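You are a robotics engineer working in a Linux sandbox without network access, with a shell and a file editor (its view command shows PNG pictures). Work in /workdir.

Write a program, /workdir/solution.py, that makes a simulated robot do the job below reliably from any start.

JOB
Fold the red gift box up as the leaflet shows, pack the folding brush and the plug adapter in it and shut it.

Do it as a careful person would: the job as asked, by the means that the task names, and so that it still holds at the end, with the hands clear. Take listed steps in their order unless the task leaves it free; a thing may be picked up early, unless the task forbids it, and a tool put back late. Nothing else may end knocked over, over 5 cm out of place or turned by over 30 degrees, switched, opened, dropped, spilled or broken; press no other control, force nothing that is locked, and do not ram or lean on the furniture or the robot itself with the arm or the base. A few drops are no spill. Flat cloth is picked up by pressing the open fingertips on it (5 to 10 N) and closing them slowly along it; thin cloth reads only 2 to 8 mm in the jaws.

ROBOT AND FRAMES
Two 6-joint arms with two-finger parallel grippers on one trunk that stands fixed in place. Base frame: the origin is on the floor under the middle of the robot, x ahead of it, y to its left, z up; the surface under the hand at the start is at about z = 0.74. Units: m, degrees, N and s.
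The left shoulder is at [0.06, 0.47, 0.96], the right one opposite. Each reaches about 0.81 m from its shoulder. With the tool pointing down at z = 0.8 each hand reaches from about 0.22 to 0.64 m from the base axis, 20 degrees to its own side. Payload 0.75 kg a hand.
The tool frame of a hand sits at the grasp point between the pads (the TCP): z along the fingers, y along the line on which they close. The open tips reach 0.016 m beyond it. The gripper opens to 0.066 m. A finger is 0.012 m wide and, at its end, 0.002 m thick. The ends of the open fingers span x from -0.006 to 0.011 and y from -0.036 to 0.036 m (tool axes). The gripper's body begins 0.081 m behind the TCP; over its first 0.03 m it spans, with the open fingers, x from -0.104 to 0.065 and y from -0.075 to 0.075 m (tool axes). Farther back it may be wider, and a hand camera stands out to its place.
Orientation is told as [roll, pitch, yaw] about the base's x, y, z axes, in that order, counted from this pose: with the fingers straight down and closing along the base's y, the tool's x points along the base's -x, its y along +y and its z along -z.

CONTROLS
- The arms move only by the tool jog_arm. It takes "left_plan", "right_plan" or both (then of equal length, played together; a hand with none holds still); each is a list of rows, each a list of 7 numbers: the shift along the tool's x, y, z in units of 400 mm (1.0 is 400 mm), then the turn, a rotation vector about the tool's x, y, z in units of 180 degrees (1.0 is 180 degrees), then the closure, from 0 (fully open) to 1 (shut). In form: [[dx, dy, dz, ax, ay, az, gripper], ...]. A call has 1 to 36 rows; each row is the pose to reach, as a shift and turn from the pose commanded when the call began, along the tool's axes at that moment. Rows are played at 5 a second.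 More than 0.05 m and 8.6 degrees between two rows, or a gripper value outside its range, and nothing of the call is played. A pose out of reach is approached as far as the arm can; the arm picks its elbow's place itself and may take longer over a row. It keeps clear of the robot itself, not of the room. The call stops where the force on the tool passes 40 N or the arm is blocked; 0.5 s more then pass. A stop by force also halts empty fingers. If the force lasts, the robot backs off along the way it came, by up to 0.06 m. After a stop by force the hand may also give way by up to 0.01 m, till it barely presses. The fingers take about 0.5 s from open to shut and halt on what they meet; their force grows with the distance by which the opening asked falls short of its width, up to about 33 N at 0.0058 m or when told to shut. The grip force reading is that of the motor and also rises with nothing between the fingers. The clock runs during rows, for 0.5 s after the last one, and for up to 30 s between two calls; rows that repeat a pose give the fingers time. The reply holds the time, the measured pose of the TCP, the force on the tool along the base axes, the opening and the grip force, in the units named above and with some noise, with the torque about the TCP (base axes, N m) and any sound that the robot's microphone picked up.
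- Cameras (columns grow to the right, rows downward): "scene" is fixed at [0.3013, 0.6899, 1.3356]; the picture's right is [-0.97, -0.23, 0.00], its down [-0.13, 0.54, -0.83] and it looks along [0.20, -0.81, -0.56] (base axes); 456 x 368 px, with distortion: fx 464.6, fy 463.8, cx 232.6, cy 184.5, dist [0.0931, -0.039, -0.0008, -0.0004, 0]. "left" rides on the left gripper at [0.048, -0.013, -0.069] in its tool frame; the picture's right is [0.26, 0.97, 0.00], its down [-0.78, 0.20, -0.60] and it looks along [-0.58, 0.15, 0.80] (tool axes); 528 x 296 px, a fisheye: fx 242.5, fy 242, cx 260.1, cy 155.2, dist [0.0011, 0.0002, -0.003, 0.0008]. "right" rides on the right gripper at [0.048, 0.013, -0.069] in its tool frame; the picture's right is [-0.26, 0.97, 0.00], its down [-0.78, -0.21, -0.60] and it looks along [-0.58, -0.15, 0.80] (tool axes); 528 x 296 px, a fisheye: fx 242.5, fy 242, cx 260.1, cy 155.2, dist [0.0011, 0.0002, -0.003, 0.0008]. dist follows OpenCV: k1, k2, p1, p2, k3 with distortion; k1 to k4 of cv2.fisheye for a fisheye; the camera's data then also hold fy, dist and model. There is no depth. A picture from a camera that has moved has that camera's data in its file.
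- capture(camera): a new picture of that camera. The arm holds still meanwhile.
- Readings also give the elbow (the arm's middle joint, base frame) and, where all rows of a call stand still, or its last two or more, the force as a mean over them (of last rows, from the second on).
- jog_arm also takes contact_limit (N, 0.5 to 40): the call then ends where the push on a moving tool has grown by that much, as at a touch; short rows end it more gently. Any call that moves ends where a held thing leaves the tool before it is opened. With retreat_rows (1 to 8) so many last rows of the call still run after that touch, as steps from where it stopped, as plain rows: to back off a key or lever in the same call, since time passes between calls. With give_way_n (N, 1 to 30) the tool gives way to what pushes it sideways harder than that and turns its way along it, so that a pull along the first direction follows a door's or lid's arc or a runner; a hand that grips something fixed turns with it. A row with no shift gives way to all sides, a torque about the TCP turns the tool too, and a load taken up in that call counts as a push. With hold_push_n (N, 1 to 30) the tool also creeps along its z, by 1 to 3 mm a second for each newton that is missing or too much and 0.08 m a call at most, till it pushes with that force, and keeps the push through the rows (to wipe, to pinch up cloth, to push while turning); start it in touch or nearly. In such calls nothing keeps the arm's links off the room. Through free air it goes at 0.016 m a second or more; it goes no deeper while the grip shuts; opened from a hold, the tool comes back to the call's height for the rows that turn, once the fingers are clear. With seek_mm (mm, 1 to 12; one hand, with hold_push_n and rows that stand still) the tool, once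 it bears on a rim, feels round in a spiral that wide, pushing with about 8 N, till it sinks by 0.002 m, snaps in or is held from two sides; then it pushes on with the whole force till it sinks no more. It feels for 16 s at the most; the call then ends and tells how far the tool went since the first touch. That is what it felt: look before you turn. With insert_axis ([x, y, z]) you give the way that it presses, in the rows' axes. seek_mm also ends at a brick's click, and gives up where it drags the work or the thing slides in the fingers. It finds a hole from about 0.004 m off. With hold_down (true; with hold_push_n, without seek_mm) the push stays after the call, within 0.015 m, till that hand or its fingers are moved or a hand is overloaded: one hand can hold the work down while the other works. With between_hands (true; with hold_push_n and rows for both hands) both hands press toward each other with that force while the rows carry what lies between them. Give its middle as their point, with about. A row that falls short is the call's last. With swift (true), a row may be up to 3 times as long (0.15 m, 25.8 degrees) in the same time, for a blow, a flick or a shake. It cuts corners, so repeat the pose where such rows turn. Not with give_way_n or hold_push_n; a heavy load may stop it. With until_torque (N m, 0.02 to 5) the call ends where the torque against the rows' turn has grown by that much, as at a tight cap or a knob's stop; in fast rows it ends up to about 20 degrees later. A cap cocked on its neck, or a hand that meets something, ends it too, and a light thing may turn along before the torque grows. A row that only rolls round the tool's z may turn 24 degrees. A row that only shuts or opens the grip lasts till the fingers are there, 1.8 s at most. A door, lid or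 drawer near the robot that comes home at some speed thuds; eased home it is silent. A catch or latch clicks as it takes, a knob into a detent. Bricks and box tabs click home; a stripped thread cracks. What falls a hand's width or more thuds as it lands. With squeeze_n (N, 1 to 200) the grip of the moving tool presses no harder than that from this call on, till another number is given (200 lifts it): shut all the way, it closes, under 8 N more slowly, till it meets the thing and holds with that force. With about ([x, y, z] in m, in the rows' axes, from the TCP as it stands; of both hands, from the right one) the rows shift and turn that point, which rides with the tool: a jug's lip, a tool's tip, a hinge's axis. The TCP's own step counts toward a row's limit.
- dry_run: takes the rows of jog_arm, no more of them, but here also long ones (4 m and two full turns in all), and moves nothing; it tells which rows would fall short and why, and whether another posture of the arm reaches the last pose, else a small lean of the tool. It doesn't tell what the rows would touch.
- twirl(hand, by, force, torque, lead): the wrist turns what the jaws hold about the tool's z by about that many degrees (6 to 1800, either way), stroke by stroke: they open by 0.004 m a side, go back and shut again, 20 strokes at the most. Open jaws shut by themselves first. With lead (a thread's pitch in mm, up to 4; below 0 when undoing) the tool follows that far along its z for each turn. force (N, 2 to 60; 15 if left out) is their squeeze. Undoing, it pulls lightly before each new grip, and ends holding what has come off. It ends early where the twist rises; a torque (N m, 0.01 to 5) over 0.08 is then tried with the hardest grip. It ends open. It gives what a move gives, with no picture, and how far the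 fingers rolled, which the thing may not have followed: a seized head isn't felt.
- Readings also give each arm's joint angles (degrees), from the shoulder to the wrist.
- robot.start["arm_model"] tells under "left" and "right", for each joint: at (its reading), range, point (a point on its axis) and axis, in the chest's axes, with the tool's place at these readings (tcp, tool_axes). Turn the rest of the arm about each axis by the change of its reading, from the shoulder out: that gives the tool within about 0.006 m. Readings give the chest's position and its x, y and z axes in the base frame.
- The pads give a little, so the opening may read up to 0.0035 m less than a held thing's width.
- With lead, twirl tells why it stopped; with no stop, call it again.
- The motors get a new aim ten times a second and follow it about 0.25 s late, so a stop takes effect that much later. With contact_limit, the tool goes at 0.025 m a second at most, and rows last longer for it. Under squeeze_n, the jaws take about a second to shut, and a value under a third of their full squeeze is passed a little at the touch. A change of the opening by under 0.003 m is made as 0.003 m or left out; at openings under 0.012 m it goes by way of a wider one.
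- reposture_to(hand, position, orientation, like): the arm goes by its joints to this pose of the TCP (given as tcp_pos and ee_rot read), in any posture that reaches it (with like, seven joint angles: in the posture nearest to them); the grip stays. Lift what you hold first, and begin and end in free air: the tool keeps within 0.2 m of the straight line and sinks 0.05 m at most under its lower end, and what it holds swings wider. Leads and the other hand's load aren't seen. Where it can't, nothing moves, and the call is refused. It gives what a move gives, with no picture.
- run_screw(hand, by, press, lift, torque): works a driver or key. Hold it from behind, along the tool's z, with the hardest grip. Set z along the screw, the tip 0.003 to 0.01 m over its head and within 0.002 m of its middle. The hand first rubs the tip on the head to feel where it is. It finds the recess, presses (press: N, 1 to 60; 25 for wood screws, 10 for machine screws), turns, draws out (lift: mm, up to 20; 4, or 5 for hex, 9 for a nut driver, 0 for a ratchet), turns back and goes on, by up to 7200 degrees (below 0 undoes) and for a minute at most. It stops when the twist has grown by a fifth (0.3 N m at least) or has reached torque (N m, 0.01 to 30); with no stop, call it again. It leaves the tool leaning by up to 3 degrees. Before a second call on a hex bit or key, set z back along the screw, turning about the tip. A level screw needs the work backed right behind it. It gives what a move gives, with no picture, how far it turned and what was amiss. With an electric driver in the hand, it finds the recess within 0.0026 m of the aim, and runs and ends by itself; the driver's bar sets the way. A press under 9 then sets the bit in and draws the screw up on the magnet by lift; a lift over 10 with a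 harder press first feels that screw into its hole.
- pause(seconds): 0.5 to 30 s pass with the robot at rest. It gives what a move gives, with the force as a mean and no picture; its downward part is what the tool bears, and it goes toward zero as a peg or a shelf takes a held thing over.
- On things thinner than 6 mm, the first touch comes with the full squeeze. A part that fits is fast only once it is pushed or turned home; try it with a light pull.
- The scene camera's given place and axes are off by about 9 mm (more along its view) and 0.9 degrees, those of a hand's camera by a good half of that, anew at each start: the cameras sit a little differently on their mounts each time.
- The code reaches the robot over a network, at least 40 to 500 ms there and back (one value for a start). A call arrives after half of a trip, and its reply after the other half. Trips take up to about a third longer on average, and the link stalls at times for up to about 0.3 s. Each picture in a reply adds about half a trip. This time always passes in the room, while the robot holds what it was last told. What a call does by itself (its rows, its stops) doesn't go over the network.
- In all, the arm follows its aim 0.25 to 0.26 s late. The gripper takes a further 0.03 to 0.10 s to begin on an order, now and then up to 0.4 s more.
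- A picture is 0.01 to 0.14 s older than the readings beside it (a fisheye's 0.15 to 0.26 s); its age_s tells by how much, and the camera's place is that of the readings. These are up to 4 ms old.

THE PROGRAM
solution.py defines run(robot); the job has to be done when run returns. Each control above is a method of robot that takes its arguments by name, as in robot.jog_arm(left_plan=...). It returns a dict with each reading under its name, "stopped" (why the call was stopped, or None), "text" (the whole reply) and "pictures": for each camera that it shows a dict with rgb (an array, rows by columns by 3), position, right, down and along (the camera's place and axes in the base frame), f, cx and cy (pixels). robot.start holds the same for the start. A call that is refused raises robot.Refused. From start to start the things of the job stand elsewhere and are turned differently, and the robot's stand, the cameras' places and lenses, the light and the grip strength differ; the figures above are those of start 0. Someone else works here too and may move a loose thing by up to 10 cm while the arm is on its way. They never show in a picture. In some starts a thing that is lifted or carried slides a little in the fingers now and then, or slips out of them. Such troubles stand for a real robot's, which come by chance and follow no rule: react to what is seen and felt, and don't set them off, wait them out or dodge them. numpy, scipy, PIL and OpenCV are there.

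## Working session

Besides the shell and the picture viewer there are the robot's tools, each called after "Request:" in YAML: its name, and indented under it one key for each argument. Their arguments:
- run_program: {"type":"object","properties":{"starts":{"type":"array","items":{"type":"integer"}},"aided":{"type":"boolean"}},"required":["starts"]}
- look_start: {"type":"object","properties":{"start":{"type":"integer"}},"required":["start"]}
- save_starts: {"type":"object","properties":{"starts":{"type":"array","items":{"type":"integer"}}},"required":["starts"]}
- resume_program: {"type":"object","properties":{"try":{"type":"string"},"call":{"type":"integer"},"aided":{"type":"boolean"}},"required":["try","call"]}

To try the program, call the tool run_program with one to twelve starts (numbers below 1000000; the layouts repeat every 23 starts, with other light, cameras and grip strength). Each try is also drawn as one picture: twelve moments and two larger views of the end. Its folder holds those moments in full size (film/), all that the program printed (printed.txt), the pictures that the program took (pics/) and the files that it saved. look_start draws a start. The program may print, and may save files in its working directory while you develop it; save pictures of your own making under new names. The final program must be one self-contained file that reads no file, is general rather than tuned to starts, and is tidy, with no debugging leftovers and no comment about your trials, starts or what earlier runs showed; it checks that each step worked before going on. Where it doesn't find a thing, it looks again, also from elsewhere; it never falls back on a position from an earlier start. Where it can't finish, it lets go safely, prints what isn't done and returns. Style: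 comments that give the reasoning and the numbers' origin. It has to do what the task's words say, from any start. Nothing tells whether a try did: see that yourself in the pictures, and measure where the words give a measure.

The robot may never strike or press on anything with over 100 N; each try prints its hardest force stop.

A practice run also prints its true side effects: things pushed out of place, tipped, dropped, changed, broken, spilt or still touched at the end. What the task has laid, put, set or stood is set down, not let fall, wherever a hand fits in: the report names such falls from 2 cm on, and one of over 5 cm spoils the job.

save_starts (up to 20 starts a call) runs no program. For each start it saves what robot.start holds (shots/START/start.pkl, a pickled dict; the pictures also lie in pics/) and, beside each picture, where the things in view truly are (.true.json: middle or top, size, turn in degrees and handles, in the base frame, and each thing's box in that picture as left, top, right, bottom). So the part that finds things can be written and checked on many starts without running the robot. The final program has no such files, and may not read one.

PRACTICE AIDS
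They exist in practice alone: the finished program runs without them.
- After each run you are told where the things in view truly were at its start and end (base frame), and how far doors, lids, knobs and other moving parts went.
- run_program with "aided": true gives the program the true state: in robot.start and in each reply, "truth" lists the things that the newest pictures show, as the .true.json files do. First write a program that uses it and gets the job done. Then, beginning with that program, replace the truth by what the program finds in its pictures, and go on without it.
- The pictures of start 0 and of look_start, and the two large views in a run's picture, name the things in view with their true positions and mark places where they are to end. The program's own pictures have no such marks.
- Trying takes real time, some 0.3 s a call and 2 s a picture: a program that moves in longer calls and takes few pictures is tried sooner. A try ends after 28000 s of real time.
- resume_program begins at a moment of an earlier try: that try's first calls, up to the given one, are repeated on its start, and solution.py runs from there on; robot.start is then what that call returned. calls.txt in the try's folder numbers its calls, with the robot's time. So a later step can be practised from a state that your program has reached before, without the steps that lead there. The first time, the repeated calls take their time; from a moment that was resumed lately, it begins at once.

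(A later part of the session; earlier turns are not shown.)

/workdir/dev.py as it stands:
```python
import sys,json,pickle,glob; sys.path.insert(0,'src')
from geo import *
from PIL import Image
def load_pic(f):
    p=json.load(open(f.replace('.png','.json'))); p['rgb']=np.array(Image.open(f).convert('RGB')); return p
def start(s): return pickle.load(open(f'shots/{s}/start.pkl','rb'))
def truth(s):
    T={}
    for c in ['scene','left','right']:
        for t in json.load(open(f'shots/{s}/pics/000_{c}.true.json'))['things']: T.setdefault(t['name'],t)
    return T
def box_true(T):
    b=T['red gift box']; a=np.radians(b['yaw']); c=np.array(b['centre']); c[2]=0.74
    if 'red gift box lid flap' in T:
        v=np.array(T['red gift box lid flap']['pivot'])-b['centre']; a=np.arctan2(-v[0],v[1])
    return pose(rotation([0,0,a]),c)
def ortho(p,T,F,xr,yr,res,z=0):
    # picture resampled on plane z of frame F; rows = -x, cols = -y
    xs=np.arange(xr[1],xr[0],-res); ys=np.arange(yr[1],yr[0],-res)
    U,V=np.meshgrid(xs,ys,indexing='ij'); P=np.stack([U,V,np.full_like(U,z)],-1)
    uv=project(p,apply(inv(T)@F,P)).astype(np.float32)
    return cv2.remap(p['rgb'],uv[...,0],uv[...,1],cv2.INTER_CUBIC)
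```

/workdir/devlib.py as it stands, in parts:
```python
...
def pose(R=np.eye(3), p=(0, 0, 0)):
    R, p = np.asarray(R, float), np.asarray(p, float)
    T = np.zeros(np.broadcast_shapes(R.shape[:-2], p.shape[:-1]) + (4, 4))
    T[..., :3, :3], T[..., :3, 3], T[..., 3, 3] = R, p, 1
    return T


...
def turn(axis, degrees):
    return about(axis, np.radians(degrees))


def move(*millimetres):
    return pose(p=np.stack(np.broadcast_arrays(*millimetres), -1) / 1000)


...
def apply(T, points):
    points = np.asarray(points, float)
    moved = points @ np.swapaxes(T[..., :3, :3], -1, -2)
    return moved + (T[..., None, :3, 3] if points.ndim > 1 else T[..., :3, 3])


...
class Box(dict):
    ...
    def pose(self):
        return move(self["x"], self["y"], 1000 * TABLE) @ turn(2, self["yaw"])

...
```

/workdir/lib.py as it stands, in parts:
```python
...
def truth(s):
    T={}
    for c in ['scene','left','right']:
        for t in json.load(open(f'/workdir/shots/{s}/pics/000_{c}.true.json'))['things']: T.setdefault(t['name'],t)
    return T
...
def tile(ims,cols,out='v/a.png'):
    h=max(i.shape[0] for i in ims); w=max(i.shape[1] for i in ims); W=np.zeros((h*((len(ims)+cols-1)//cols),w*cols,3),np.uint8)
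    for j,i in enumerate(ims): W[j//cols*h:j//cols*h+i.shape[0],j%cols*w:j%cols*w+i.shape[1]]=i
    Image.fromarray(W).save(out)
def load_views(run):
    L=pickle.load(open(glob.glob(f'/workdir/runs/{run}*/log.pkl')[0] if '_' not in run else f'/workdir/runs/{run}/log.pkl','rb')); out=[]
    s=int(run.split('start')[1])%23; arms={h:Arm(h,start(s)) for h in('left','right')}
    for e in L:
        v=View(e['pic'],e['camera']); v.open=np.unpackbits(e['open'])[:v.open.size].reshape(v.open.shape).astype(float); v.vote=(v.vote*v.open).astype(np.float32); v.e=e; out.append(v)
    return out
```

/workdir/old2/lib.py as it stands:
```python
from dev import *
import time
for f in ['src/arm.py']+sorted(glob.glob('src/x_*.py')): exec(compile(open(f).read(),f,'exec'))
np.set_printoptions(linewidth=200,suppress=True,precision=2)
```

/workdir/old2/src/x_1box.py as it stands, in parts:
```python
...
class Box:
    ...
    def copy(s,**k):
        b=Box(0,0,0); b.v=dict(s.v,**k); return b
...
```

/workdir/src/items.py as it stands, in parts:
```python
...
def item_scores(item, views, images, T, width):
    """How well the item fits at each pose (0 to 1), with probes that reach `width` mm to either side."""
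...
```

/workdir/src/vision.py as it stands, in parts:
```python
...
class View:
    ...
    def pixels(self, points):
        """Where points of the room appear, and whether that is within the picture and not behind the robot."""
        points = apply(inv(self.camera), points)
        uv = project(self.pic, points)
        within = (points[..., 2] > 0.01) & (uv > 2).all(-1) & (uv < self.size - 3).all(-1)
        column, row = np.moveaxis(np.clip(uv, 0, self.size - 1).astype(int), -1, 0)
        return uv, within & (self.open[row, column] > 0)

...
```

```bash
cd /workdir; wc explib.py; grep -n "^def \|^class " explib.py; ls old2; wc old2/*
```

```text
  377  1293 25545 explib.py
1:def ready(b,s):
6:def reach(b,a,T,gap=None):
11:def best(a,f,**cands):
17:def shut(b,a,T,push,n=10):
21:def ratchet(b,a,name,along,goal,leans=(0,),L=57,top=50,keep=False):
40:def pinch(box,name,at,spin=1,lean=0,z=(1,0)):
44:def ear(b,a,name,goal=150,r=38,depth=13):
57:def poke(a,p,tilt=0,az=None,spin=0):
62:def hold(b,a,at,tilt=25,gap=40,push=6):
65:def away(b,a):
68:def drag(b,a,at,goal,tilt=0,az=None):
73:def drag(b,a,at,goal,tilt=0,az=None):
78:def cup(B,keys,spin,n=6):
88:def find_hold(b,a,work,gaps,ats,gap=10):
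98:def hold_at(b,a,T,gap=10,push=8):
100:def cup(B,keys,spin,n=6,s=44):
110:def overbend(b,a,name,goal=151,r=47,along=0,push=12):
122:def ratchet_rim(b,a,top=50):
140:def curl(b,a,name,along,goal=158,D=58,r=32,push=10):
153:def ratchet2(b,a,name,at,L,goal=100,top=45,keep=False,push=14,sq=8):
170:def carry(b,a,goal):
176:def thing(b,name):
179:def item_frame(t):
181:def grip(lean,roll,spin): return move(0,0,5)@turn(1,lean)@turn(0,roll)@turn(2,spin)@DOWN@move(-3,0,-16)
182:def pack(b,name,at,width):
197:def recrease(b,a,goal=116):
204:def both(b,paths,gap=None,push=(0.,0.),step=.012,hold=0):
206:def wingtip(B,k,d,w,off=0,tilt=50,spin=0):
209:def recrease(b,a,goal=116):
216:def clamp(b,a,roll=35,x=0):
221:def corner_cup(B,back,lid,spin,phi=65,g=28,emin=40,emax=85,x=0):
226:def wing_cup(B,k,back,lid,wing,spin,d=92,w=25,g=45,rho=36,off=0,top=158):
233:def wingtip(B,k,back,lid,wing,d=88,w=27,off=0,tilt=72,az=15,spin=0):
236:def rewing(b,a,name,goal=121):
247:def crease_lid(b):
258:def raise_back(b,k):
270:def corner_cup(B,back,lid,phi,spin,g=26,emin=40,emax=80,x=0):
275:def crease_lid(b):
285:def flapcup(B,k,back,lid,rho,spin,phi=54,s=8,g=64,xu=47.5,up=0):
289:def two_tips(U,W,ahead,spin):
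293:def lidcup(B,k,back,lid,out,spin,az=0,phi=54,s=8,d=88,n=36,xu=47.5,xw=86,up=0,g=64):
299:def light_crease(b,keys=((30,0),(65,0),(88,0),(88,20),(80,32),(66,50))):
308:def _grid(poly,step=12):
313:def card_points(box,names=PANELS):
315:def reach(b,a,T,gap=None):
329:def away(b,a):
331:def light_crease(b,keys=((30,0),(65,0),(88,0),(89,18),(89,32),(78,42),(68,50))):
340:def tuck(B,lid,phi,over,lean,spin,x=15,s=33,g=62,off=0):
347:def backstop(B,y,tilt,az,spin,x=-10):
350:def reach(b,a,T,gap=None):
374:def backcup(B,lid,lean,spin,x=-35,d=48,g=60,y=68,up=0):
devrun.py
exp2.py
explib.py
lib.py
src
     54     266    3766 old2/devrun.py
     21      68    1316 old2/exp2.py
    377    1293   25545 old2/explib.py
      4      12     187 old2/lib.py
      0       0       0 old2/src
    456    1639   30814 totalwc: old2/src: Is a directory
```

```bash
cd /workdir; sed -n '1,5p;11,20p;40,67p;73,77p;88,139p;153,196p;204,205p;216,220p;258,274p;289,298p;329,349p;374,377p' explib.py; echo ------; cat exp2.py; echo; for r in 029 034 037 040 055 056 060; do echo "--- $r"; awk '/^def body/{p=1} p' runs/${r}_start8/devlib_used.py | head -40; done
```

```text
def ready(b,s):
    C=pickle.load(open('/workdir/cal6.pkl','rb'))
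    for a in b.arms: a.err=C[s,a.hand]; b.sync(a,a.q)
    L,R=b.arms
    b.swing(L,L.ik(pose(p=[.33,.33,1.0])@turn(2,-40)@DOWN))
def best(a,f,**cands):
    import itertools
    out=[]
    for v in itertools.product(*cands.values()):
        k=dict(zip(cands,v)); out.append((float(a.slack(a.ik(f(**k)))),k))
    out.sort(key=lambda x:-x[0]); print('best',out[:3]); return out[0][1]
def shut(b,a,T,push,n=10):
    for i in range(6):
        g=a.gap; b.go(a,T,push=push,gap=0,hold=4,squeeze_n=n)
        if abs(a.gap-g)<1.5 or a.gap<4: break
def pinch(box,name,at,spin=1,lean=0,z=(1,0)):
    """pinch panel at flat point at (mm; tips there), fingers pointing along flat direction z"""
    R=np.array([np.cross(Z*spin,np.r_[z,0]),Z*spin,np.r_[z,0]]).T
    return box.frames()[name]@move(*at,1.5)@pose(R)@turn(1,lean)@move(-3,0,-16)
def ear(b,a,name,goal=150,r=38,depth=13):
    B=b.true; side=PANELS[name][0]; sx=1 if side=='sideR' else -1; sy=1 if 'B' in name else -1
    def P(e,spin,s=88): return pinch(B.copy(**{side:s,name:e}),name,(sx*(146.5-depth),sy*(63.2+r)),spin,z=(-sx,0))
    e0=B.v[name]
    k=best(a,lambda spin:np.array([P(e,spin) for e in np.linspace(e0,goal,10)]),spin=(1,-1))
    T=P(e0,**k); T[:3,3]+=apply(P(e0,s=B.v[side],**k),mm(3,0,16))-apply(T,mm(3,0,16))
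    reach(b,a,move(0,0,25)@T,26); b.go(a,T,step=.008); b.tell(a,'around')
    shut(b,a,T,0,8); b.tell(a,'pinched')
    b.go(a,P(e0,**k),step=.005,push=1); b.tell(a,'up')
    for e1,e2 in((e0,60),(60,110),(110,goal)):
        b.go(a,*[P(e,**k) for e in np.linspace(e1,e2,8)],push=1,hold=25*(e2==goal)); b.tell(a,'turned')
    b.go(a,*[P(e,**k) for e in np.linspace(goal,90,8)],push=1); b.tell(a,'back')
    b.go(a,P(90,**k),gap=20,hold=4,squeeze_n=200); b.go(a,move(0,0,35)@a.goal); b.tell(a,'off')
def poke(a,p,tilt=0,az=None,spin=0):
    """both fingertips at p, the hand leaning back towards its shoulder"""
    if az is None: d=np.asarray(p)-a.shoulder; az=np.degrees(np.arctan2(d[1],d[0]))
    corner=3 if tilt==0 else {0:9,180:-3}.get(spin,3); side={90:-6,270:6}.get(spin,0)
    return pose(p=p)@turn(2,az)@turn(1,-tilt)@DOWN@turn(2,spin)@move(-corner,-side,-16)
def hold(b,a,at,tilt=25,gap=40,push=6):
    T=poke(a,apply(b.true.F,mm(*at,3)),tilt)
    reach(b,a,move(0,0,15)@T,gap); b.go(a,T,step=.008); b.go(a,T,push=push,hold=1); b.tell(a,'hold')
def away(b,a):
    b.go(a,move(0,0,max(0,(.9-a.goal[2,3])*1000))@a.goal); s=np.sign(a.shoulder[1])
    b.swing(a,a.ik(pose(p=[.33,.33*s,1.0])@turn(2,-40*s)@DOWN))
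def drag(b,a,at,goal,tilt=0,az=None):
    B=b.true; T0=poke(a,apply(B.F,mm(*at,3)),tilt,az); G=inv(B.F)@T0
    reach(b,a,move(0,0,15)@T0,66); b.go(a,T0,step=.008); b.go(a,T0,push=6,hold=1)
    T1=B.copy(x=goal[0],y=goal[1],yaw=goal[2]).F@G
    b.go(a,T1,push=unit(T1[:3,3]-T0[:3,3])*3-6*Z,step=.012,degrees=3); b.tell(a,'dragged'); b.go(a,move(0,0,20)@T1)
def find_hold(b,a,work,gaps,ats,gap=10):
    import itertools
    B=b.true; card=card_points(B,WALLS); H=hand_points(gap); out=[]
    for at,tilt,az,spin in itertools.product(ats,(15,25,35),(-130,-110,-90,-70,-50),(0,90,180,270)):
        T=poke(a,apply(B.F,mm(*at,3)),tilt,az*np.sign(a.shoulder[1]),spin)
        s=a.slack(a.ik(np.array([T,move(0,0,60)@T])))
        if s<8: continue
        P=apply(T,H); c=hand_distance(T[None],gap,card).min(); t=(P[:len(HULL),2].min()-TABLE)*1000
        out.append((min(hand_distance(work,gaps,P).min(),c+15,t+10),c,t,at,tilt,az,spin,T))
    out.sort(key=lambda x:-x[0]); print('holds',[(round(float(o[0])),round(float(o[1])),round(o[2]))+o[3:-1] for o in out[:6]]); return out[0][-1]
def hold_at(b,a,T,gap=10,push=8):
    reach(b,a,move(0,0,15)@T,gap); b.go(a,T,step=.008); b.go(a,T,push=push,hold=1); b.tell(a,'hold')
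def cup(B,keys,spin,n=6,s=44):
    out=[];gaps=[]
    for k0,k1 in zip(keys,keys[1:]):
        for t in np.linspace(0,1,n+1)[1:]:
            f,r,i,rho,free=np.array(k0)*(1-t)+np.array(k1)*t
            fr=B.copy(front=f,rim=r,inner=i).frames(); p=apply(fr['inner'],mm(0,-130.5-s,0))
            h=apply(inv(fr['front']),p)[2]*1000; g=min(64,(h+free)/np.cos(np.radians(rho-(90-f))))
            H=B.F@move(*apply(inv(B.F),p)*1000)@turn(2,-90)
            out.append(straddle(H,-rho,g,spin=spin)); gaps.append(g)
    return np.array(out),np.array(gaps)
def overbend(b,a,name,goal=151,r=47,along=0,push=12):
    B=b.true; H=hinge(B,name)@move(0,0,-1.5)
    def P(s,spin):
        p=apply(turn(1,-s),mm(r,0,-1.5))*1000
        return straddle(H,0,40,spin=spin,at=(p[0]-40,along,p[2]))
    k=best(a,lambda spin:np.array([P(s,spin) for s in (60,90,120,150)]),spin=(1,-1))
    s0=B.v[name]-10
    reach(b,a,move(0,0,25)@P(s0,**k),40); b.go(a,P(s0,**k))
    b.go(a,*[P(s,**k) for s in np.linspace(s0,135,10)]); b.tell(a,'135')
    n=(H@turn(1,-goal))[:3,2]
    b.go(a,P(goal,**k),push=push*n,step=.003,hold=30); b.tell(a,'pressed')
    b.go(a,*[P(s,**k) for s in np.linspace(135,75,8)]); b.go(a,move(0,0,30)@a.goal); b.tell(a,'off')
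def ratchet_rim(b,a,top=50):
    name='rim'; L=63.5; along=0
    k=best(a,lambda **k:straddle(hinge(b.true,name),np.linspace(-3,top,8),at=(-4,along,0),**k),spin=(1,-1))
    H=hinge(b.true,name)
    def P(roll,gap,out=0,up=0): return straddle(H,roll,gap,at=(out,along,up),**k)
    reach(b,a,P(-7,66,3,30),66)
    b.go(a,P(-7,66,3,5),step=.008,hold=1); b.tell(a,'down')
    b.go(a,P(-7,66,-10,5),push=-4*H[:3,0],step=.003,hold=1); b.tell(a,'slid')
    d=apply(inv(H),a.now[:3,3])-apply(inv(H),P(-7,66,-2.5,5)[:3,3]); H=H@pose(p=[d[0],0,0]); print(d*1000)
    b.go(a,P(-7,66,-2.5,5),hold=1); b.tell(a,'eased')
    b.go(a,P(-2.6,66,-2.5,0),push=3,step=.003,degrees=1.5); b.go(a,a.goal,push=14,hold=1); b.tell(a,'press')
    for stroke in range(4):
        r=-2.6 if stroke==0 else 0
        shut(b,a,P(r,(L,L-10,20,10)[stroke],(-1,0,0,0)[stroke]),14 if stroke==0 else 10,8 if stroke==0 else 10); b.tell(a,'grip'); g=a.gap
        if g<10: return k
        b.go(a,*[P(t,g,-1) for t in np.linspace(0,top,10)],push=10,hold=25); b.tell(a,'rolled')
        b.go(a,P(top,66,-1),push=8,gap=66,hold=3)
        b.go(a,*[P(t,66,-3) for t in np.linspace(top,0,10)],push=8); b.tell(a,'back')
def ratchet2(b,a,name,at,L,goal=100,top=45,keep=False,push=14,sq=8):
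    H=hinge(b.true,name); along=apply(inv(H)@b.true.frames()[PANELS[name][0]],mm(*at,0))[1]*1000
    k=best(a,lambda **k:straddle(H,np.linspace(-3,top,8),at=(-4,along,0),**k),spin=(1,-1))
    m=min(8,(66-L)/2); W=L+2*m
    def P(roll,gap,out=0,up=0): return straddle(H,roll,gap,at=(out,along,up),**k)
    reach(b,a,P(-2.8,W,-m,25),W)
    b.go(a,P(-2.8,W,-m,0),step=.008); b.go(a,a.goal,push=push,hold=1); b.tell(a,'press')
    for stroke in range(5):
        r=-2.8 if stroke==0 else 0
        shut(b,a,P(r,(L+3,L-5,20,10,10)[stroke],-3),push,sq); b.tell(a,'grip'); g=a.gap
        if g<10: break
        b.go(a,*[P(t,g,-3) for t in np.linspace(r,top,14)],push=push,hold=20); b.tell(a,'rolled')
        b.go(a,P(top,66,-3),push=8,gap=66,hold=3)
        b.go(a,*[P(t,66,-3) for t in np.linspace(top,0,10)],push=8); b.tell(a,'back')
    if keep: return k
    b.go(a,*[P(t,g,-1.5,4) for t in np.linspace(0,goal-88,10)],push=2,hold=25); b.tell(a,'root')
    b.go(a,P(0,g,-3,2)); b.go(a,P(0,50,-8,2),gap=50,hold=6,squeeze_n=200); b.go(a,P(0,50,-8,70)); b.tell(a,'off')
def carry(b,a,goal):
    B=b.true; k=best(a,lambda spin:straddle(B.F@move(0,-50,25)@turn(2,-90),0,26,spin=spin)[None],spin=(1,-1))
    T=straddle(B.F@move(0,-50,25)@turn(2,-90),0,26,**k)
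    reach(b,a,move(0,0,50)@T,26); b.go(a,T); shut(b,a,T,0,10)
    T1=B.copy(x=goal[0],y=goal[1],yaw=goal[2]).F@inv(B.F)@T
    b.go(a,T1,hold=2); b.tell(a,'carried'); b.go(a,T1,gap=26,hold=4,squeeze_n=200); b.go(a,move(0,0,70)@T1)
def thing(b,name):
    for t in b.things:
        if t['name']==name: return t
def item_frame(t):
    return pose(p=[t['centre'][0],t['centre'][1],TABLE])@turn(2,t['yaw']+(90 if 'adapter' in t['name'] else 0))
def grip(lean,roll,spin): return move(0,0,5)@turn(1,lean)@turn(0,roll)@turn(2,spin)@DOWN@move(-3,0,-16)
def pack(b,name,at,width):
    import itertools
    b.picture(); I=item_frame(thing(b,name)); B=b.true; out=[]
    card=card_points(B,[n for n in PANELS if n!='base'])
    for a,lean,roll,spin,flip in itertools.product(b.arms,range(-40,41,5),(-6,0,6),(0,180),(0,180)):
        G=grip(lean,roll,spin); T=I@G; P=B.F@move(*at,3)@turn(2,flip)@G
        s=min(a.slack(a.ik(np.array([T,move(0,0,40)@T]))),a.slack(a.ik(np.array([P,move(0,0,80)@P]))))
        if s<8: continue
        c=hand_distance(np.array([P,move(0,0,30)@P]),width+6,card).min()
        out.append((abs(lean)+2*abs(roll)-min(c,8)*5,c,s,a.hand,lean,roll,spin,flip,a,T,P))
    out.sort(key=lambda x:x[0]); print([o[:8] for o in out[:3]]); a,T,P=out[0][-3:]
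    reach(b,a,move(0,0,30)@T,66); b.go(a,T,hold=1); b.tell(a,'around'); shut(b,a,T,0,15); b.tell(a,'grip')
    b.go(a,move(0,0,40)@T); b.swing(a,a.ik(move(0,0,130)@T@move(0,0,-20))); b.swing(a,a.ik(move(0,0,130)@P)); b.sync(a,a.aim); b.tell(a,'over')
    b.go(a,move(0,0,1)@P,hold=1); b.tell(a,'down'); b.go(a,a.goal,gap=width+7,hold=4,squeeze_n=200); b.go(a,move(0,0,110)@P); b.picture(a)
    print(thing(b,name),apply(inv(b.true.F),thing(b,name)['centre'])*1000); away(b,a)
def both(b,paths,gap=None,push=(0.,0.),step=.012,hold=0):
    b.together([(a,a.ik(np.array(p)),gap,f) for a,p,f in zip(b.arms,paths,push)],hold)
def clamp(b,a,roll=35,x=0):
    B=b.true
    def P(spin,gap): return straddle(B.F@move(x,-63,50)@turn(2,-90),-roll,gap,spin=spin,at=(-gap*np.cos(np.radians(roll))/2-3,0,0))
    k=best(a,lambda spin:P(spin,24)[None],spin=(1,-1)); T=P(gap=24,**k)
    reach(b,a,T@move(0,0,-35),36); b.go(a,T); shut(b,a,T,1,8); b.tell(a,'clamped')
def raise_back(b,k):
    L,R=b.arms
    B=b.true; G=L.now; H=hinge(B,'back')@move(0,0,-1.5); p=apply(inv(H),apply(G,mm(3,0,16)))
    def P(f,psi=0):
        tip=apply(H@turn(1,-f),p+mm(min(3,f/3),0,0)); T=H@turn(1,-psi)@inv(H)@G; T[:3,3]+=tip-apply(T,mm(3,0,16)); return T
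    W=np.array([P(f) for f in (0,30,60,75,95)]+[P(30,35),P(30,50),move(0,0,70)@P(55)]); print('slack',L.slack(L.ik(W)))
    Th=find_hold(b,R,W,3,[(x,y) for x in(-30,0,30) for y in (10,25)])
    hold_at(b,R,Th)
    b.go(L,*[P(f) for f in np.linspace(0,94,30)],hold=25); b.tell(L,'raised')
    b.go(L,*[P(f) for f in np.linspace(94,55,10)],*[P(f,s) for f,s in np.linspace((55,0),(42,52),12)],hold=25); b.tell(L,'reflap')
    b.go(L,*[P(44,s) for s in np.linspace(48,15,6)]); b.go(L,L.goal,gap=40,hold=5,squeeze_n=200); b.go(L,L.goal@move(0,0,-70)); b.tell(L,'off')
    away(b,L); b.go(R,R.goal@move(0,0,-40)); away(b,R); b.picture(); print(brief(b.true)); b.mark('back')
def corner_cup(B,back,lid,phi,spin,g=26,emin=40,emax=80,x=0):
    beta=back+lid; e=np.clip(beta-90+phi/2,emin,emax); A=e-(beta-90)
    s=min(20+max(0,phi-60)/6,g*np.sin(np.radians(A))/np.sin(np.radians(phi)))
    p=apply(inv(B.F)@B.copy(back=back,lid=lid,flap=phi).frames()['flap'],mm(x,246.6+s,0))*1000
    return straddle(B.F@move(*p)@turn(2,90),e-90,g,spin=spin)
def two_tips(U,W,ahead,spin):
    """pose and gap with the pads' end edges at U and W, pointing as near to `ahead` as they let it"""
    y=unit(U-W)*spin; z=unit(ahead-y*(ahead@y))
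    return pose(np.array([np.cross(y,z),y,z]).T,(U+W)/2)@move(-3,0,-16),np.linalg.norm(U-W)*1000
def lidcup(B,k,back,lid,out,spin,az=0,phi=54,s=8,d=88,n=36,xu=47.5,xw=86,up=0,g=64):
    fr=B.copy(back=back,lid=lid,flap=phi).frames(); Fi=inv(B.F)
    U=apply(Fi@fr['flap'],mm(k*xu,246.6+s,-up)); W=apply(Fi@fr['lid'],mm(0,123.8+d,1.5+n))
    dx=(xw+out-xu)/1000; W=U+k*dx*X+unit((W-U)*[0,1,1])*np.sqrt((g/1000)**2-dx*dx)
    ahead=np.array([-k*np.cos(np.radians(az)),np.sin(np.radians(az)),-.8])
    return B.F@two_tips(U,W,ahead,spin)[0]
def away(b,a):
    s=np.sign(a.shoulder[1]); reach(b,a,pose(p=[.33,.33*s,1.0])@turn(2,-40*s)@DOWN)
def light_crease(b,keys=((30,0),(65,0),(88,0),(89,18),(89,32),(78,42),(68,50))):
    L,R=b.arms; clamp(b,R,42); B=b.true; f=B.v['flap']+5
    k=best(L,lambda spin:np.array([corner_cup(B,*q,f,spin,g=18) for q in keys]),spin=(1,-1))
    reach(b,L,corner_cup(B,*keys[0],f,g=18,**k),18)
    for k0,k1,p in zip(keys,keys[1:],[0,0,1,3,3,3]):
        b.go(L,*[corner_cup(B,*q,f,g=18,**k) for q in np.linspace(k0,k1,7)[1:]],push=p); b.tell(L,str(k1))
    b.wait(5); b.tell(L,'held')
    b.go(L,*[corner_cup(B,*q,f,g=18,**k) for q in np.linspace(keys[-1],(45,22),9)[1:]]); b.go(L,L.goal@move(0,0,-40)); b.picture(); b.tell(L,'off')
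    away(b,L); b.go(R,R.goal,gap=44,hold=4,squeeze_n=200); b.go(R,R.goal@move(0,0,-40)); away(b,R); b.picture(); print(brief(b.true)); b.mark('lid')
def tuck(B,lid,phi,over,lean,spin,x=15,s=33,g=62,off=0):
    fr=B.copy(back=90,lid=lid,flap=phi).frames(); Fi=inv(B.F)
    W=apply(Fi@fr['flap'],mm(x,246.6+s,-off))
    Lf=Fi@fr['lid']; n=-Lf[:3,2]; h=(W-Lf[:3,3])@n-over/1000   # height of W over the lid's top
    c=np.clip(-h/(g/1000),-1,1); U=W+g/1000*(c*n-np.sqrt(1-c*c)*Lf[:3,1])
    y=unit(U-W); down=np.cross(y,X); ahead=down*np.cos(np.radians(lean))-X*np.sin(np.radians(lean))
    return B.F@move(0,0,6*abs(np.sin(np.radians(lean))))@two_tips(U,W,ahead,spin)[0]
def backstop(B,y,tilt,az,spin,x=-10):
    return B.F@move(x,y,35)@turn(2,-az)@turn(1,-tilt)@DOWN@turn(2,spin)@move(-3,0,-16)
TK=[(60,45,25),(60,70,15),(60,95,5),(60,112,2),(63,112,0),(66,110,0),(70,105,0),(74,101,0)]
def backcup(B,lid,lean,spin,x=-35,d=48,g=60,y=68,up=0):
    U=apply(inv(B.F)@B.copy(back=90,lid=lid).frames()['lid'],mm(x,123.8+d,0)); dy=y/1000-U[1]
    W=U+[0,dy,-np.sqrt((g/1000)**2-dy*dy)]; down=np.cross(unit(W-U),X)
    return B.F@move(0,up*.5,up)@two_tips(U,W,down*np.cos(np.radians(lean))+X*np.sin(np.radians(lean)),spin)[0]@move(0,0,-6*np.tan(np.radians(lean))*.7)
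------
def body(b,resumed):
    L,R=b.arms
    B=b.true; print(brief(B)); phi=B.v['flap']
    def P(k,*q,**v): return lidcup(B,k,*q,-k,15,phi=phi,**v)
    both(b,[[P(k,90,63,o) for o in(5,11,17,22)] for k in(1,-1)],hold=1)
    b.go(R,P(-1,90,63,22,up=25)); b.tell(L,'free')
    reach(b,R,backcup(B,62,20,-1,d=53,up=12),60); b.go(R,backcup(B,62,20,-1,d=53),step=.004,hold=1); b.picture(); b.tell(R,'stop')
    b.go(L,P(1,90,63,22,up=25)); b.picture(); b.tell(L,'free'); b.mark('stop')
    B=b.true
    def P(l,f,o,s=33,**v): return tuck(B,l,f,o,28,1,s=s,x=20,**v)
    keys=[(60,45,25,33),(60,70,15,33),(60,95,5,33),(60,112,2,33),(63,112,0,33),(66,110,0,33),(71,104,0,28)]
    reach(b,L,P(*keys[0],off=4),62)
    for k0,k1 in zip(keys,keys[1:]):
        b.go(L,*[P(*q) for q in np.linspace(k0,k1,6)[1:]],hold=1,push=(2*B.F[:3,1]*(k1[1]>80)-3*Z*(k1[2]<1))); b.picture(); b.tell(L,str(k1))
    b.go(L,move(0,0,30)@L.goal,gap=66); b.picture(); b.tell(L,'off'); b.mark('tucked')
    away(b,R); B=b.true
    def Q(l): return poke(L,apply(B.copy(lid=l).frames()['lid'],mm(15,123.8+108,0)),28)
    b.go(L,move(0,0,20)@L.goal,gap=0); reach(b,L,Q(B.v['lid']-5),0)
    for l in(80,86,90,92):
        b.go(L,Q(l),push=4,step=.004,hold=2); b.picture(); b.tell(L,str(l))
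    b.wait(5); away(b,L); b.wait(20); b.picture(); b.tell(L,'end')

--- 029
def body(b,resumed):
    L,R=b.arms
    hold(b,L,(0,190),25); b.picture()
    overbend(b,R,'sideL'); b.picture(); overbend(b,R,'sideR',goal=153); b.picture(R); away(b,L)
    drag(b,R,(0,-20),(.355,-.09,0),10); b.picture(R)
    hold(b,L,(0,200),20)
    ear(b,R,'earFL'); b.picture(R); ear(b,R,'earFR'); b.picture(R); b.picture(); away(b,L)
    drag(b,R,(0,0),(.35,-.06,0),15); b.picture(R)
    hold(b,R,(0,-150),20)
    ear(b,L,'earBL'); b.picture(L); away(b,L)
    drag(b,R,(0,0),(.29,-.03,0),15); b.picture(R)
    hold(b,R,(0,-150),20)
    ear(b,L,'earBR'); b.picture(L); away(b,L)
    drag(b,R,(0,0),(.33,-.08,0),15); b.picture(R); b.picture(); b.tell(R)
    b.mark('earsB')
--- 034
def body(b,resumed):
    L,R=b.arms
    b.go(R,move(0,0,100)@R.goal)
    k=ratchet_rim(b,R); b.mark('rimpinch')
    B=b.true; G=R.now; H=hinge(B,'front')@move(0,0,-1.5); p=apply(inv(H),apply(G,mm(3,0,16)))
    def P(f):
        tip=apply(H@turn(1,-f),p); T=H@turn(1,-f*0.12)@inv(H)@G; T[:3,3]+=tip-apply(T,mm(3,0,16)); return T
    Th=find_hold(b,L,np.array([P(f) for f in (0,30,60,75,92)]+[move(0,0,70)@P(60)]),3,[(x,y) for x in(-30,0,30) for y in (10,25)])
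    hold_at(b,L,Th)
    b.go(R,*[P(f) for f in np.linspace(0,90,22)],hold=25); b.tell(R,'raised')
    b.go(R,*[P(f) for f in np.linspace(90,60,8)]); b.go(R,R.goal,gap=50,hold=5,squeeze_n=200); b.go(R,move(0,0,75)@R.goal); b.tell(R,'off'); b.picture(); b.mark('front')
--- 037
def body(b,resumed):
    L,R=b.arms
    b.picture(R); B=b.true; k=dict(spin=-1); print(brief(B))
    keys=[(39,30,7,28,30),(80,40,7,28,20),(82,66,10,28,10),(84,83,15,25,4),(86,90,25,14,3),(88,95,35,0,3),(88,95,50,0,4),(88,95,64,0,4)]
    T,g=cup(B,keys[:1]*2,**k); b.go(R,move(0,-20,45)@T[0],gap=g[0]); b.go(R,move(0,-10,0)@T[0])
    for j in range(len(keys)-1):
        T,g=cup(B,keys[j:j+2],n=6,s=(44,44,44,45,47,49,50)[j],**k); b.play(R,R.ik(T),gap=g,hold=2,push=3*(j>1)); b.tell(R,str(keys[j+1]))
        print(apply(inv(B.F)@T[-1],mm(3,g[-1]/2,16))*1000,g[-1])
        if j==2: b.go(L,L.goal@move(0,0,-40)); away(b,L)
    def Q(y,z,gap): return straddle(B.F@move(0,y,z)@turn(2,-90),0,gap,**k)
    b.go(R,Q(-41,6,31),gap=31,step=.003,push=3,hold=2); b.tell(R,'down'); b.mark('down')
    for gap in (25,20,16,12.5):
        b.go(R,Q(-69.5+gap,6,gap),gap=gap,step=.004,hold=3); b.tell(R,'gap')
    shut(b,R,R.goal,0,12); b.tell(R,'squeezed'); b.mark('squeezed')
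    b.go(R,R.goal,gap=14,hold=6,squeeze_n=200); b.tell(R,'eased')
    b.go(R,R.goal,gap=64,hold=6,squeeze_n=200); b.go(R,move(0,0,110)@R.goal); b.tell(R,'off'); b.picture(R); b.picture(); b.mark('rolled')
--- 040
def body(b,resumed):
    L,R=b.arms; B=b.true.copy(x=.3348,y=-.0589,yaw=-.6); k=dict(spin=-1)
    def Q(y,z,gap): return straddle(B.F@move(0,y,z)@turn(2,-90),0,gap,**k)
    b.go(R,Q(-41,9,31))
    for gap in (25,20,16,12.5):
        try: b.go(R,Q(-69.5+gap,9,gap),gap=gap,step=.004,hold=3)
        except Trouble as e: print(e)
        b.tell(R,'gap')
    b.mark('closed')
    shut(b,R,R.goal,0,6); b.tell(R,'squeezed'); G=R.goal
    for d,f in((2,5),(4,10),(5,15),(5,22)):
        b.go(R,move(0,0,-d)@G,push=f,step=.002,hold=3); b.tell(R,'down')
    b.go(R,R.goal,gap=64,hold=6,squeeze_n=200); b.tell(R,'eased')
    b.go(R,move(0,0,80)@R.goal); b.tell(R,'off'); b.picture(R); b.mark('rolled')
--- 055
def body(b,resumed):
    L,R=b.arms
    ratchet2(b,L,'wingL',(-87,202),50,goal=133); b.picture(L); b.mark('wingL')
    away(b,L); carry(b,R,(.345,-.15,3)); away(b,R); b.picture()
    ratchet2(b,L,'wingR',(87,202),50,goal=133); b.picture(L); b.mark('wingR')
    away(b,L); carry(b,R,(.33,-.06,8)); away(b,R); b.picture()
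    k=ratchet2(b,L,'flap',(0,246.6),48.4,keep=True); b.mark('flap')
    raise_back(b,k)
    pack(b,'plug adapter',(40,-20),38)
    pack(b,'folding brush',(-8,28),41)
    b.picture(); b.mark('packed')
    crease_lid(b)
    carry(b,R,(.37,-.02,90)); away(b,R); b.picture(); b.mark('turned')
--- 056
def body(b,resumed):
    L,R=b.arms
    raise_back(b,None)
    pack(b,'plug adapter',(40,-20),38)
    pack(b,'folding brush',(-8,28),41)
    b.picture(); b.mark('packed')
    crease_lid(b)
    carry(b,R,(.37,-.02,90)); away(b,R); b.picture(); b.mark('turned')
--- 060
def body(b,resumed):
    L,R=b.arms
    light_crease(b)
    carry(b,R,(.36,-.02,90)); away(b,R); b.picture(); b.mark('turned')
    B=b.true; print(brief(B)); phi=B.v['flap']; b0,l0=B.v['back'],B.v['lid']
    def P(k,*q,**v): return lidcup(B,k,*q,-k,15,phi=phi,**v)
    for a,k in((L,1),(R,-1)):
        T=P(k,b0-10,l0,22,up=0); reach(b,a,T,64); b.tell(a,'at')
    keys=[(b0-10,l0,22),(b0,l0,22),(60,27,22),(70,35,22),(70,35,0),(78,45,0),(86,54,0),(89,60,0)]
    for k0,k1 in zip(keys,keys[1:]):
        both(b,[[P(k,*q) for q in np.linspace(k0,k1,8)[1:]] for k in(1,-1)],hold=1); b.picture(); b.tell(L,str(k1))
    b.mark('in')
```

```bash
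cd /workdir; cat > t.py <<'E'
from lib import *
ims=[]
for s in (8,10,1):
    A=load_views(f'064_start{s}')
    for v in (A[-8],A[-5],A[-4],A[-2]):
        im=v.pic['rgb'].copy(); e=cv2.Canny(np.uint8(v.open*255),10,20)>0; im[e]=(0,255,255); ims.append(im)
tile(ims,3)
E
python3 t.py
```

```text
(no output)
```

View /workdir/v/a.png

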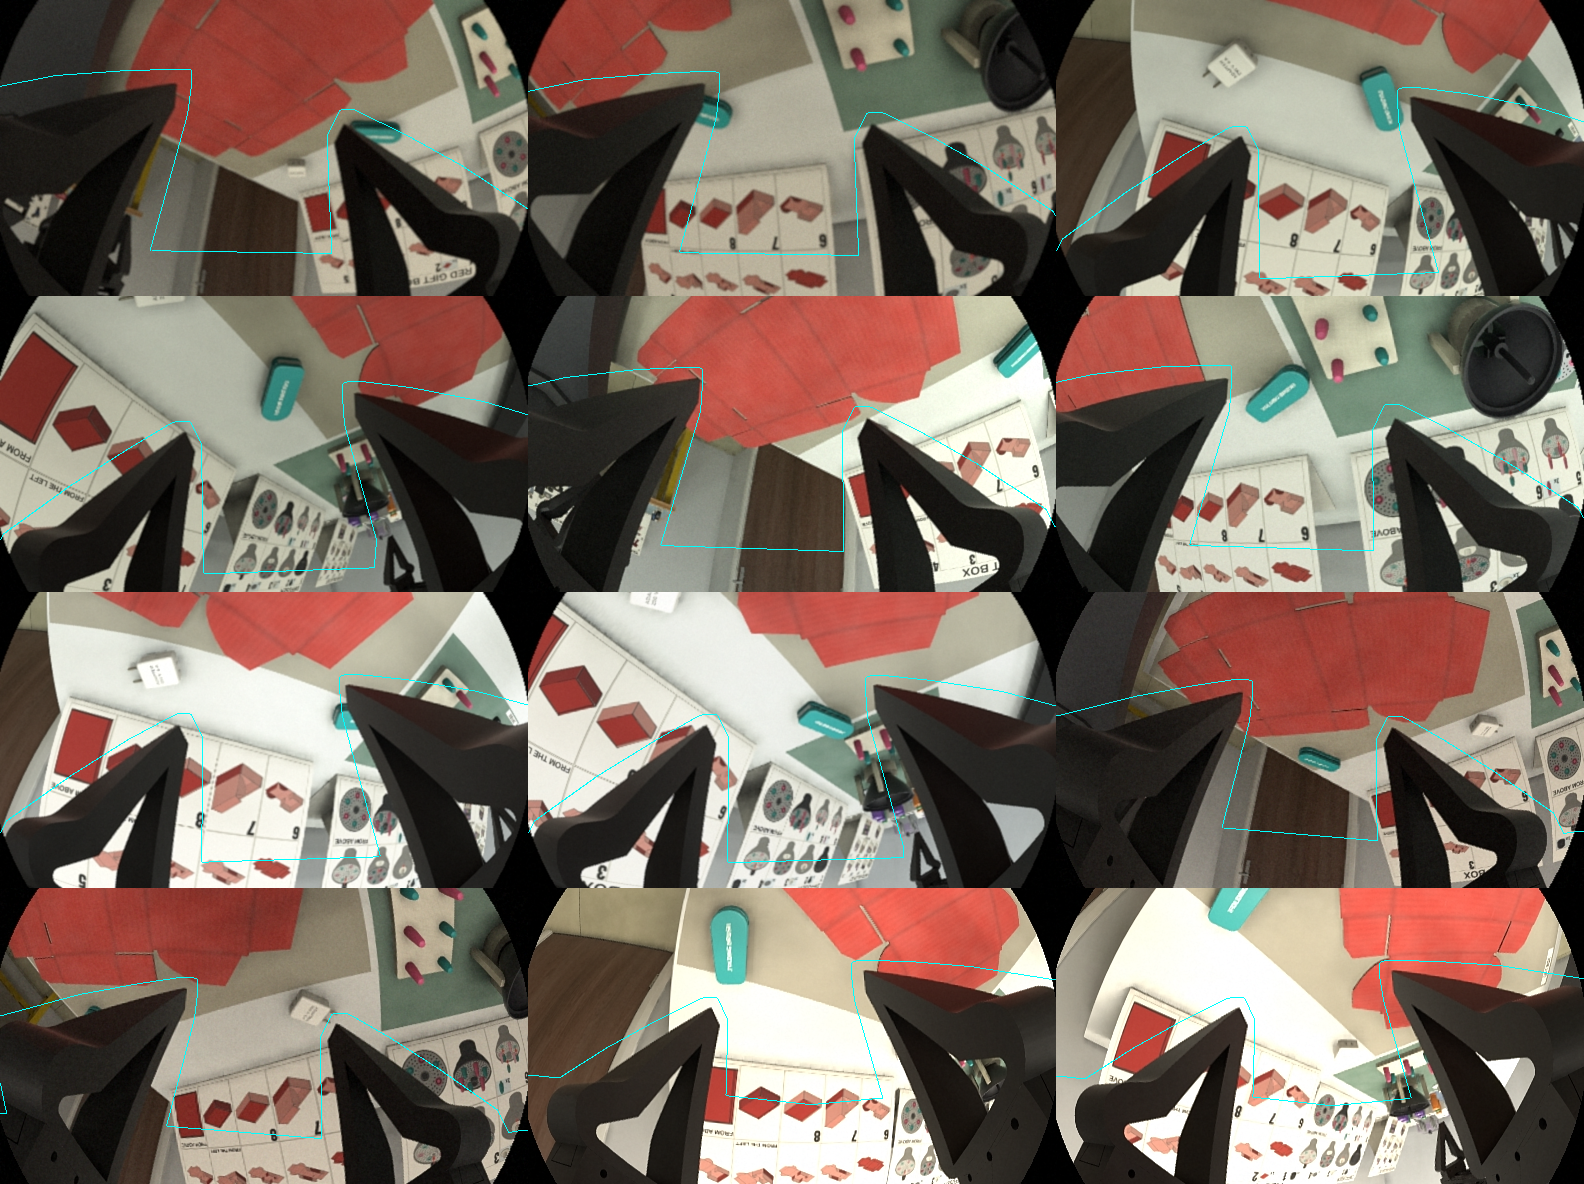

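```bash
cd /workdir; cat > t.py <<'E'
from lib import *
def true_item(s,it):
    t=truth(s)[it.name]; return pose(p=[*t['centre'][:2],TABLE])@turn(2,t['yaw']+(90 if it is ADAPTER else 0))@move(-9*(it is ADAPTER),0,0)
ims=[]
for s in (8,10,5,21,1,14):
    A=load_views(f'064_start{s}'); V=A[-8:]
    for it in (ADAPTER,BRUSH):
        F=true_item(s,it); im=[it.channel(v).astype(np.float32) for v in V]
        x,y,yaw=np.array(list(product(np.arange(-6,7,1.5),np.arange(-6,7,1.5),[0,180]))).T
        T=F@move(x,y,0)@turn(2,yaw)
        print(s,it.name[:4],end=' ')
        for w in(5,3,2): sc=item_scores(it,V,im,T,w); k=sc.argmax(); print('%.2f (%.0f %.0f %.0f)'%(sc[k],x[k],y[k],yaw[k]),end=' ')
        print(np.array([item_scores(it,[v],[i],T[k:k+1],2)[0] for v,i in zip(V,im)]))
        if it is ADAPTER:
            for v in V[2:]:
                uv,seen=v.pixels(apply(T[k],mm(5,0,11))); 
                c=cv2.getRectSubPix(v.pic['rgb'],(70,70),tuple(np.float32(np.clip(uv,0,v.size-1)))); ims.append(cv2.resize(c,None,fx=3,fy=3,interpolation=cv2.INTER_CUBIC))
tile(ims,6)
E
python3 t.py
```

```text
8 plug 0.56 (-3 -6 180) 0.59 (0 -6 0) 0.56 (0 -6 0) [0.25 0.35 0.   0.   0.52 0.57 0.47 0.  ]
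8 fold 0.83 (-6 -3 0) 0.73 (-6 -3 0) 0.61 (-6 -3 0) [0.   0.35 0.   0.4  0.68 0.35 0.64 0.22]
10 plug 0.58 (4 0 180) 0.55 (6 2 0) 0.52 (4 2 0) [0.   0.39 0.   0.   0.55 0.38 0.46 0.16]
10 fold 0.74 (-6 -4 0) 0.62 (-6 -4 0) 0.50 (-4 -4 0) [0.33 0.11 0.   0.62 0.24 0.   0.34 0.49]
5 plug 0.63 (0 0 180) 0.60 (-2 2 180) 0.59 (0 -2 0) [0.11 0.37 0.21 0.   0.55 0.   0.63 0.  ]
5 fold 0.69 (-2 0 0) 0.54 (-2 2 0) 0.41 (-3 2 180) [0.   0.18 0.27 0.38 0.   0.   0.34 0.35]
21 plug 0.55 (4 -3 0) 0.51 (3 -3 0) 0.50 (3 -3 0) [0.32 0.44 0.19 0.   0.5  0.44 0.   0.  ]
21 fold 0.88 (4 2 180) 0.79 (3 2 180) 0.70 (4 2 0) [0.   0.   0.11 0.   0.65 0.44 0.75 0.13]
1 plug 0.58 (-2 -2 0) 0.57 (-3 -2 0) 0.51 (-3 -2 0) [0.42 0.3  0.   0.51 0.   0.   0.33 0.45]
1 fold 0.85 (4 2 0) 0.78 (3 2 0) 0.70 (3 2 0) [0.28 0.52 0.14 0.   0.76 0.35 0.81 0.  ]
14 plug 0.64 (4 -3 0) 0.60 (3 -4 0) 0.58 (3 -6 0) [0.29 0.37 0.   0.   0.56 0.51 0.51 0.34]
14 fold 0.78 (-4 3 180) 0.68 (-4 2 0) 0.57 (-6 2 0) [0.   0.16 0.   0.54 0.48 0.31 0.58 0.39]
```

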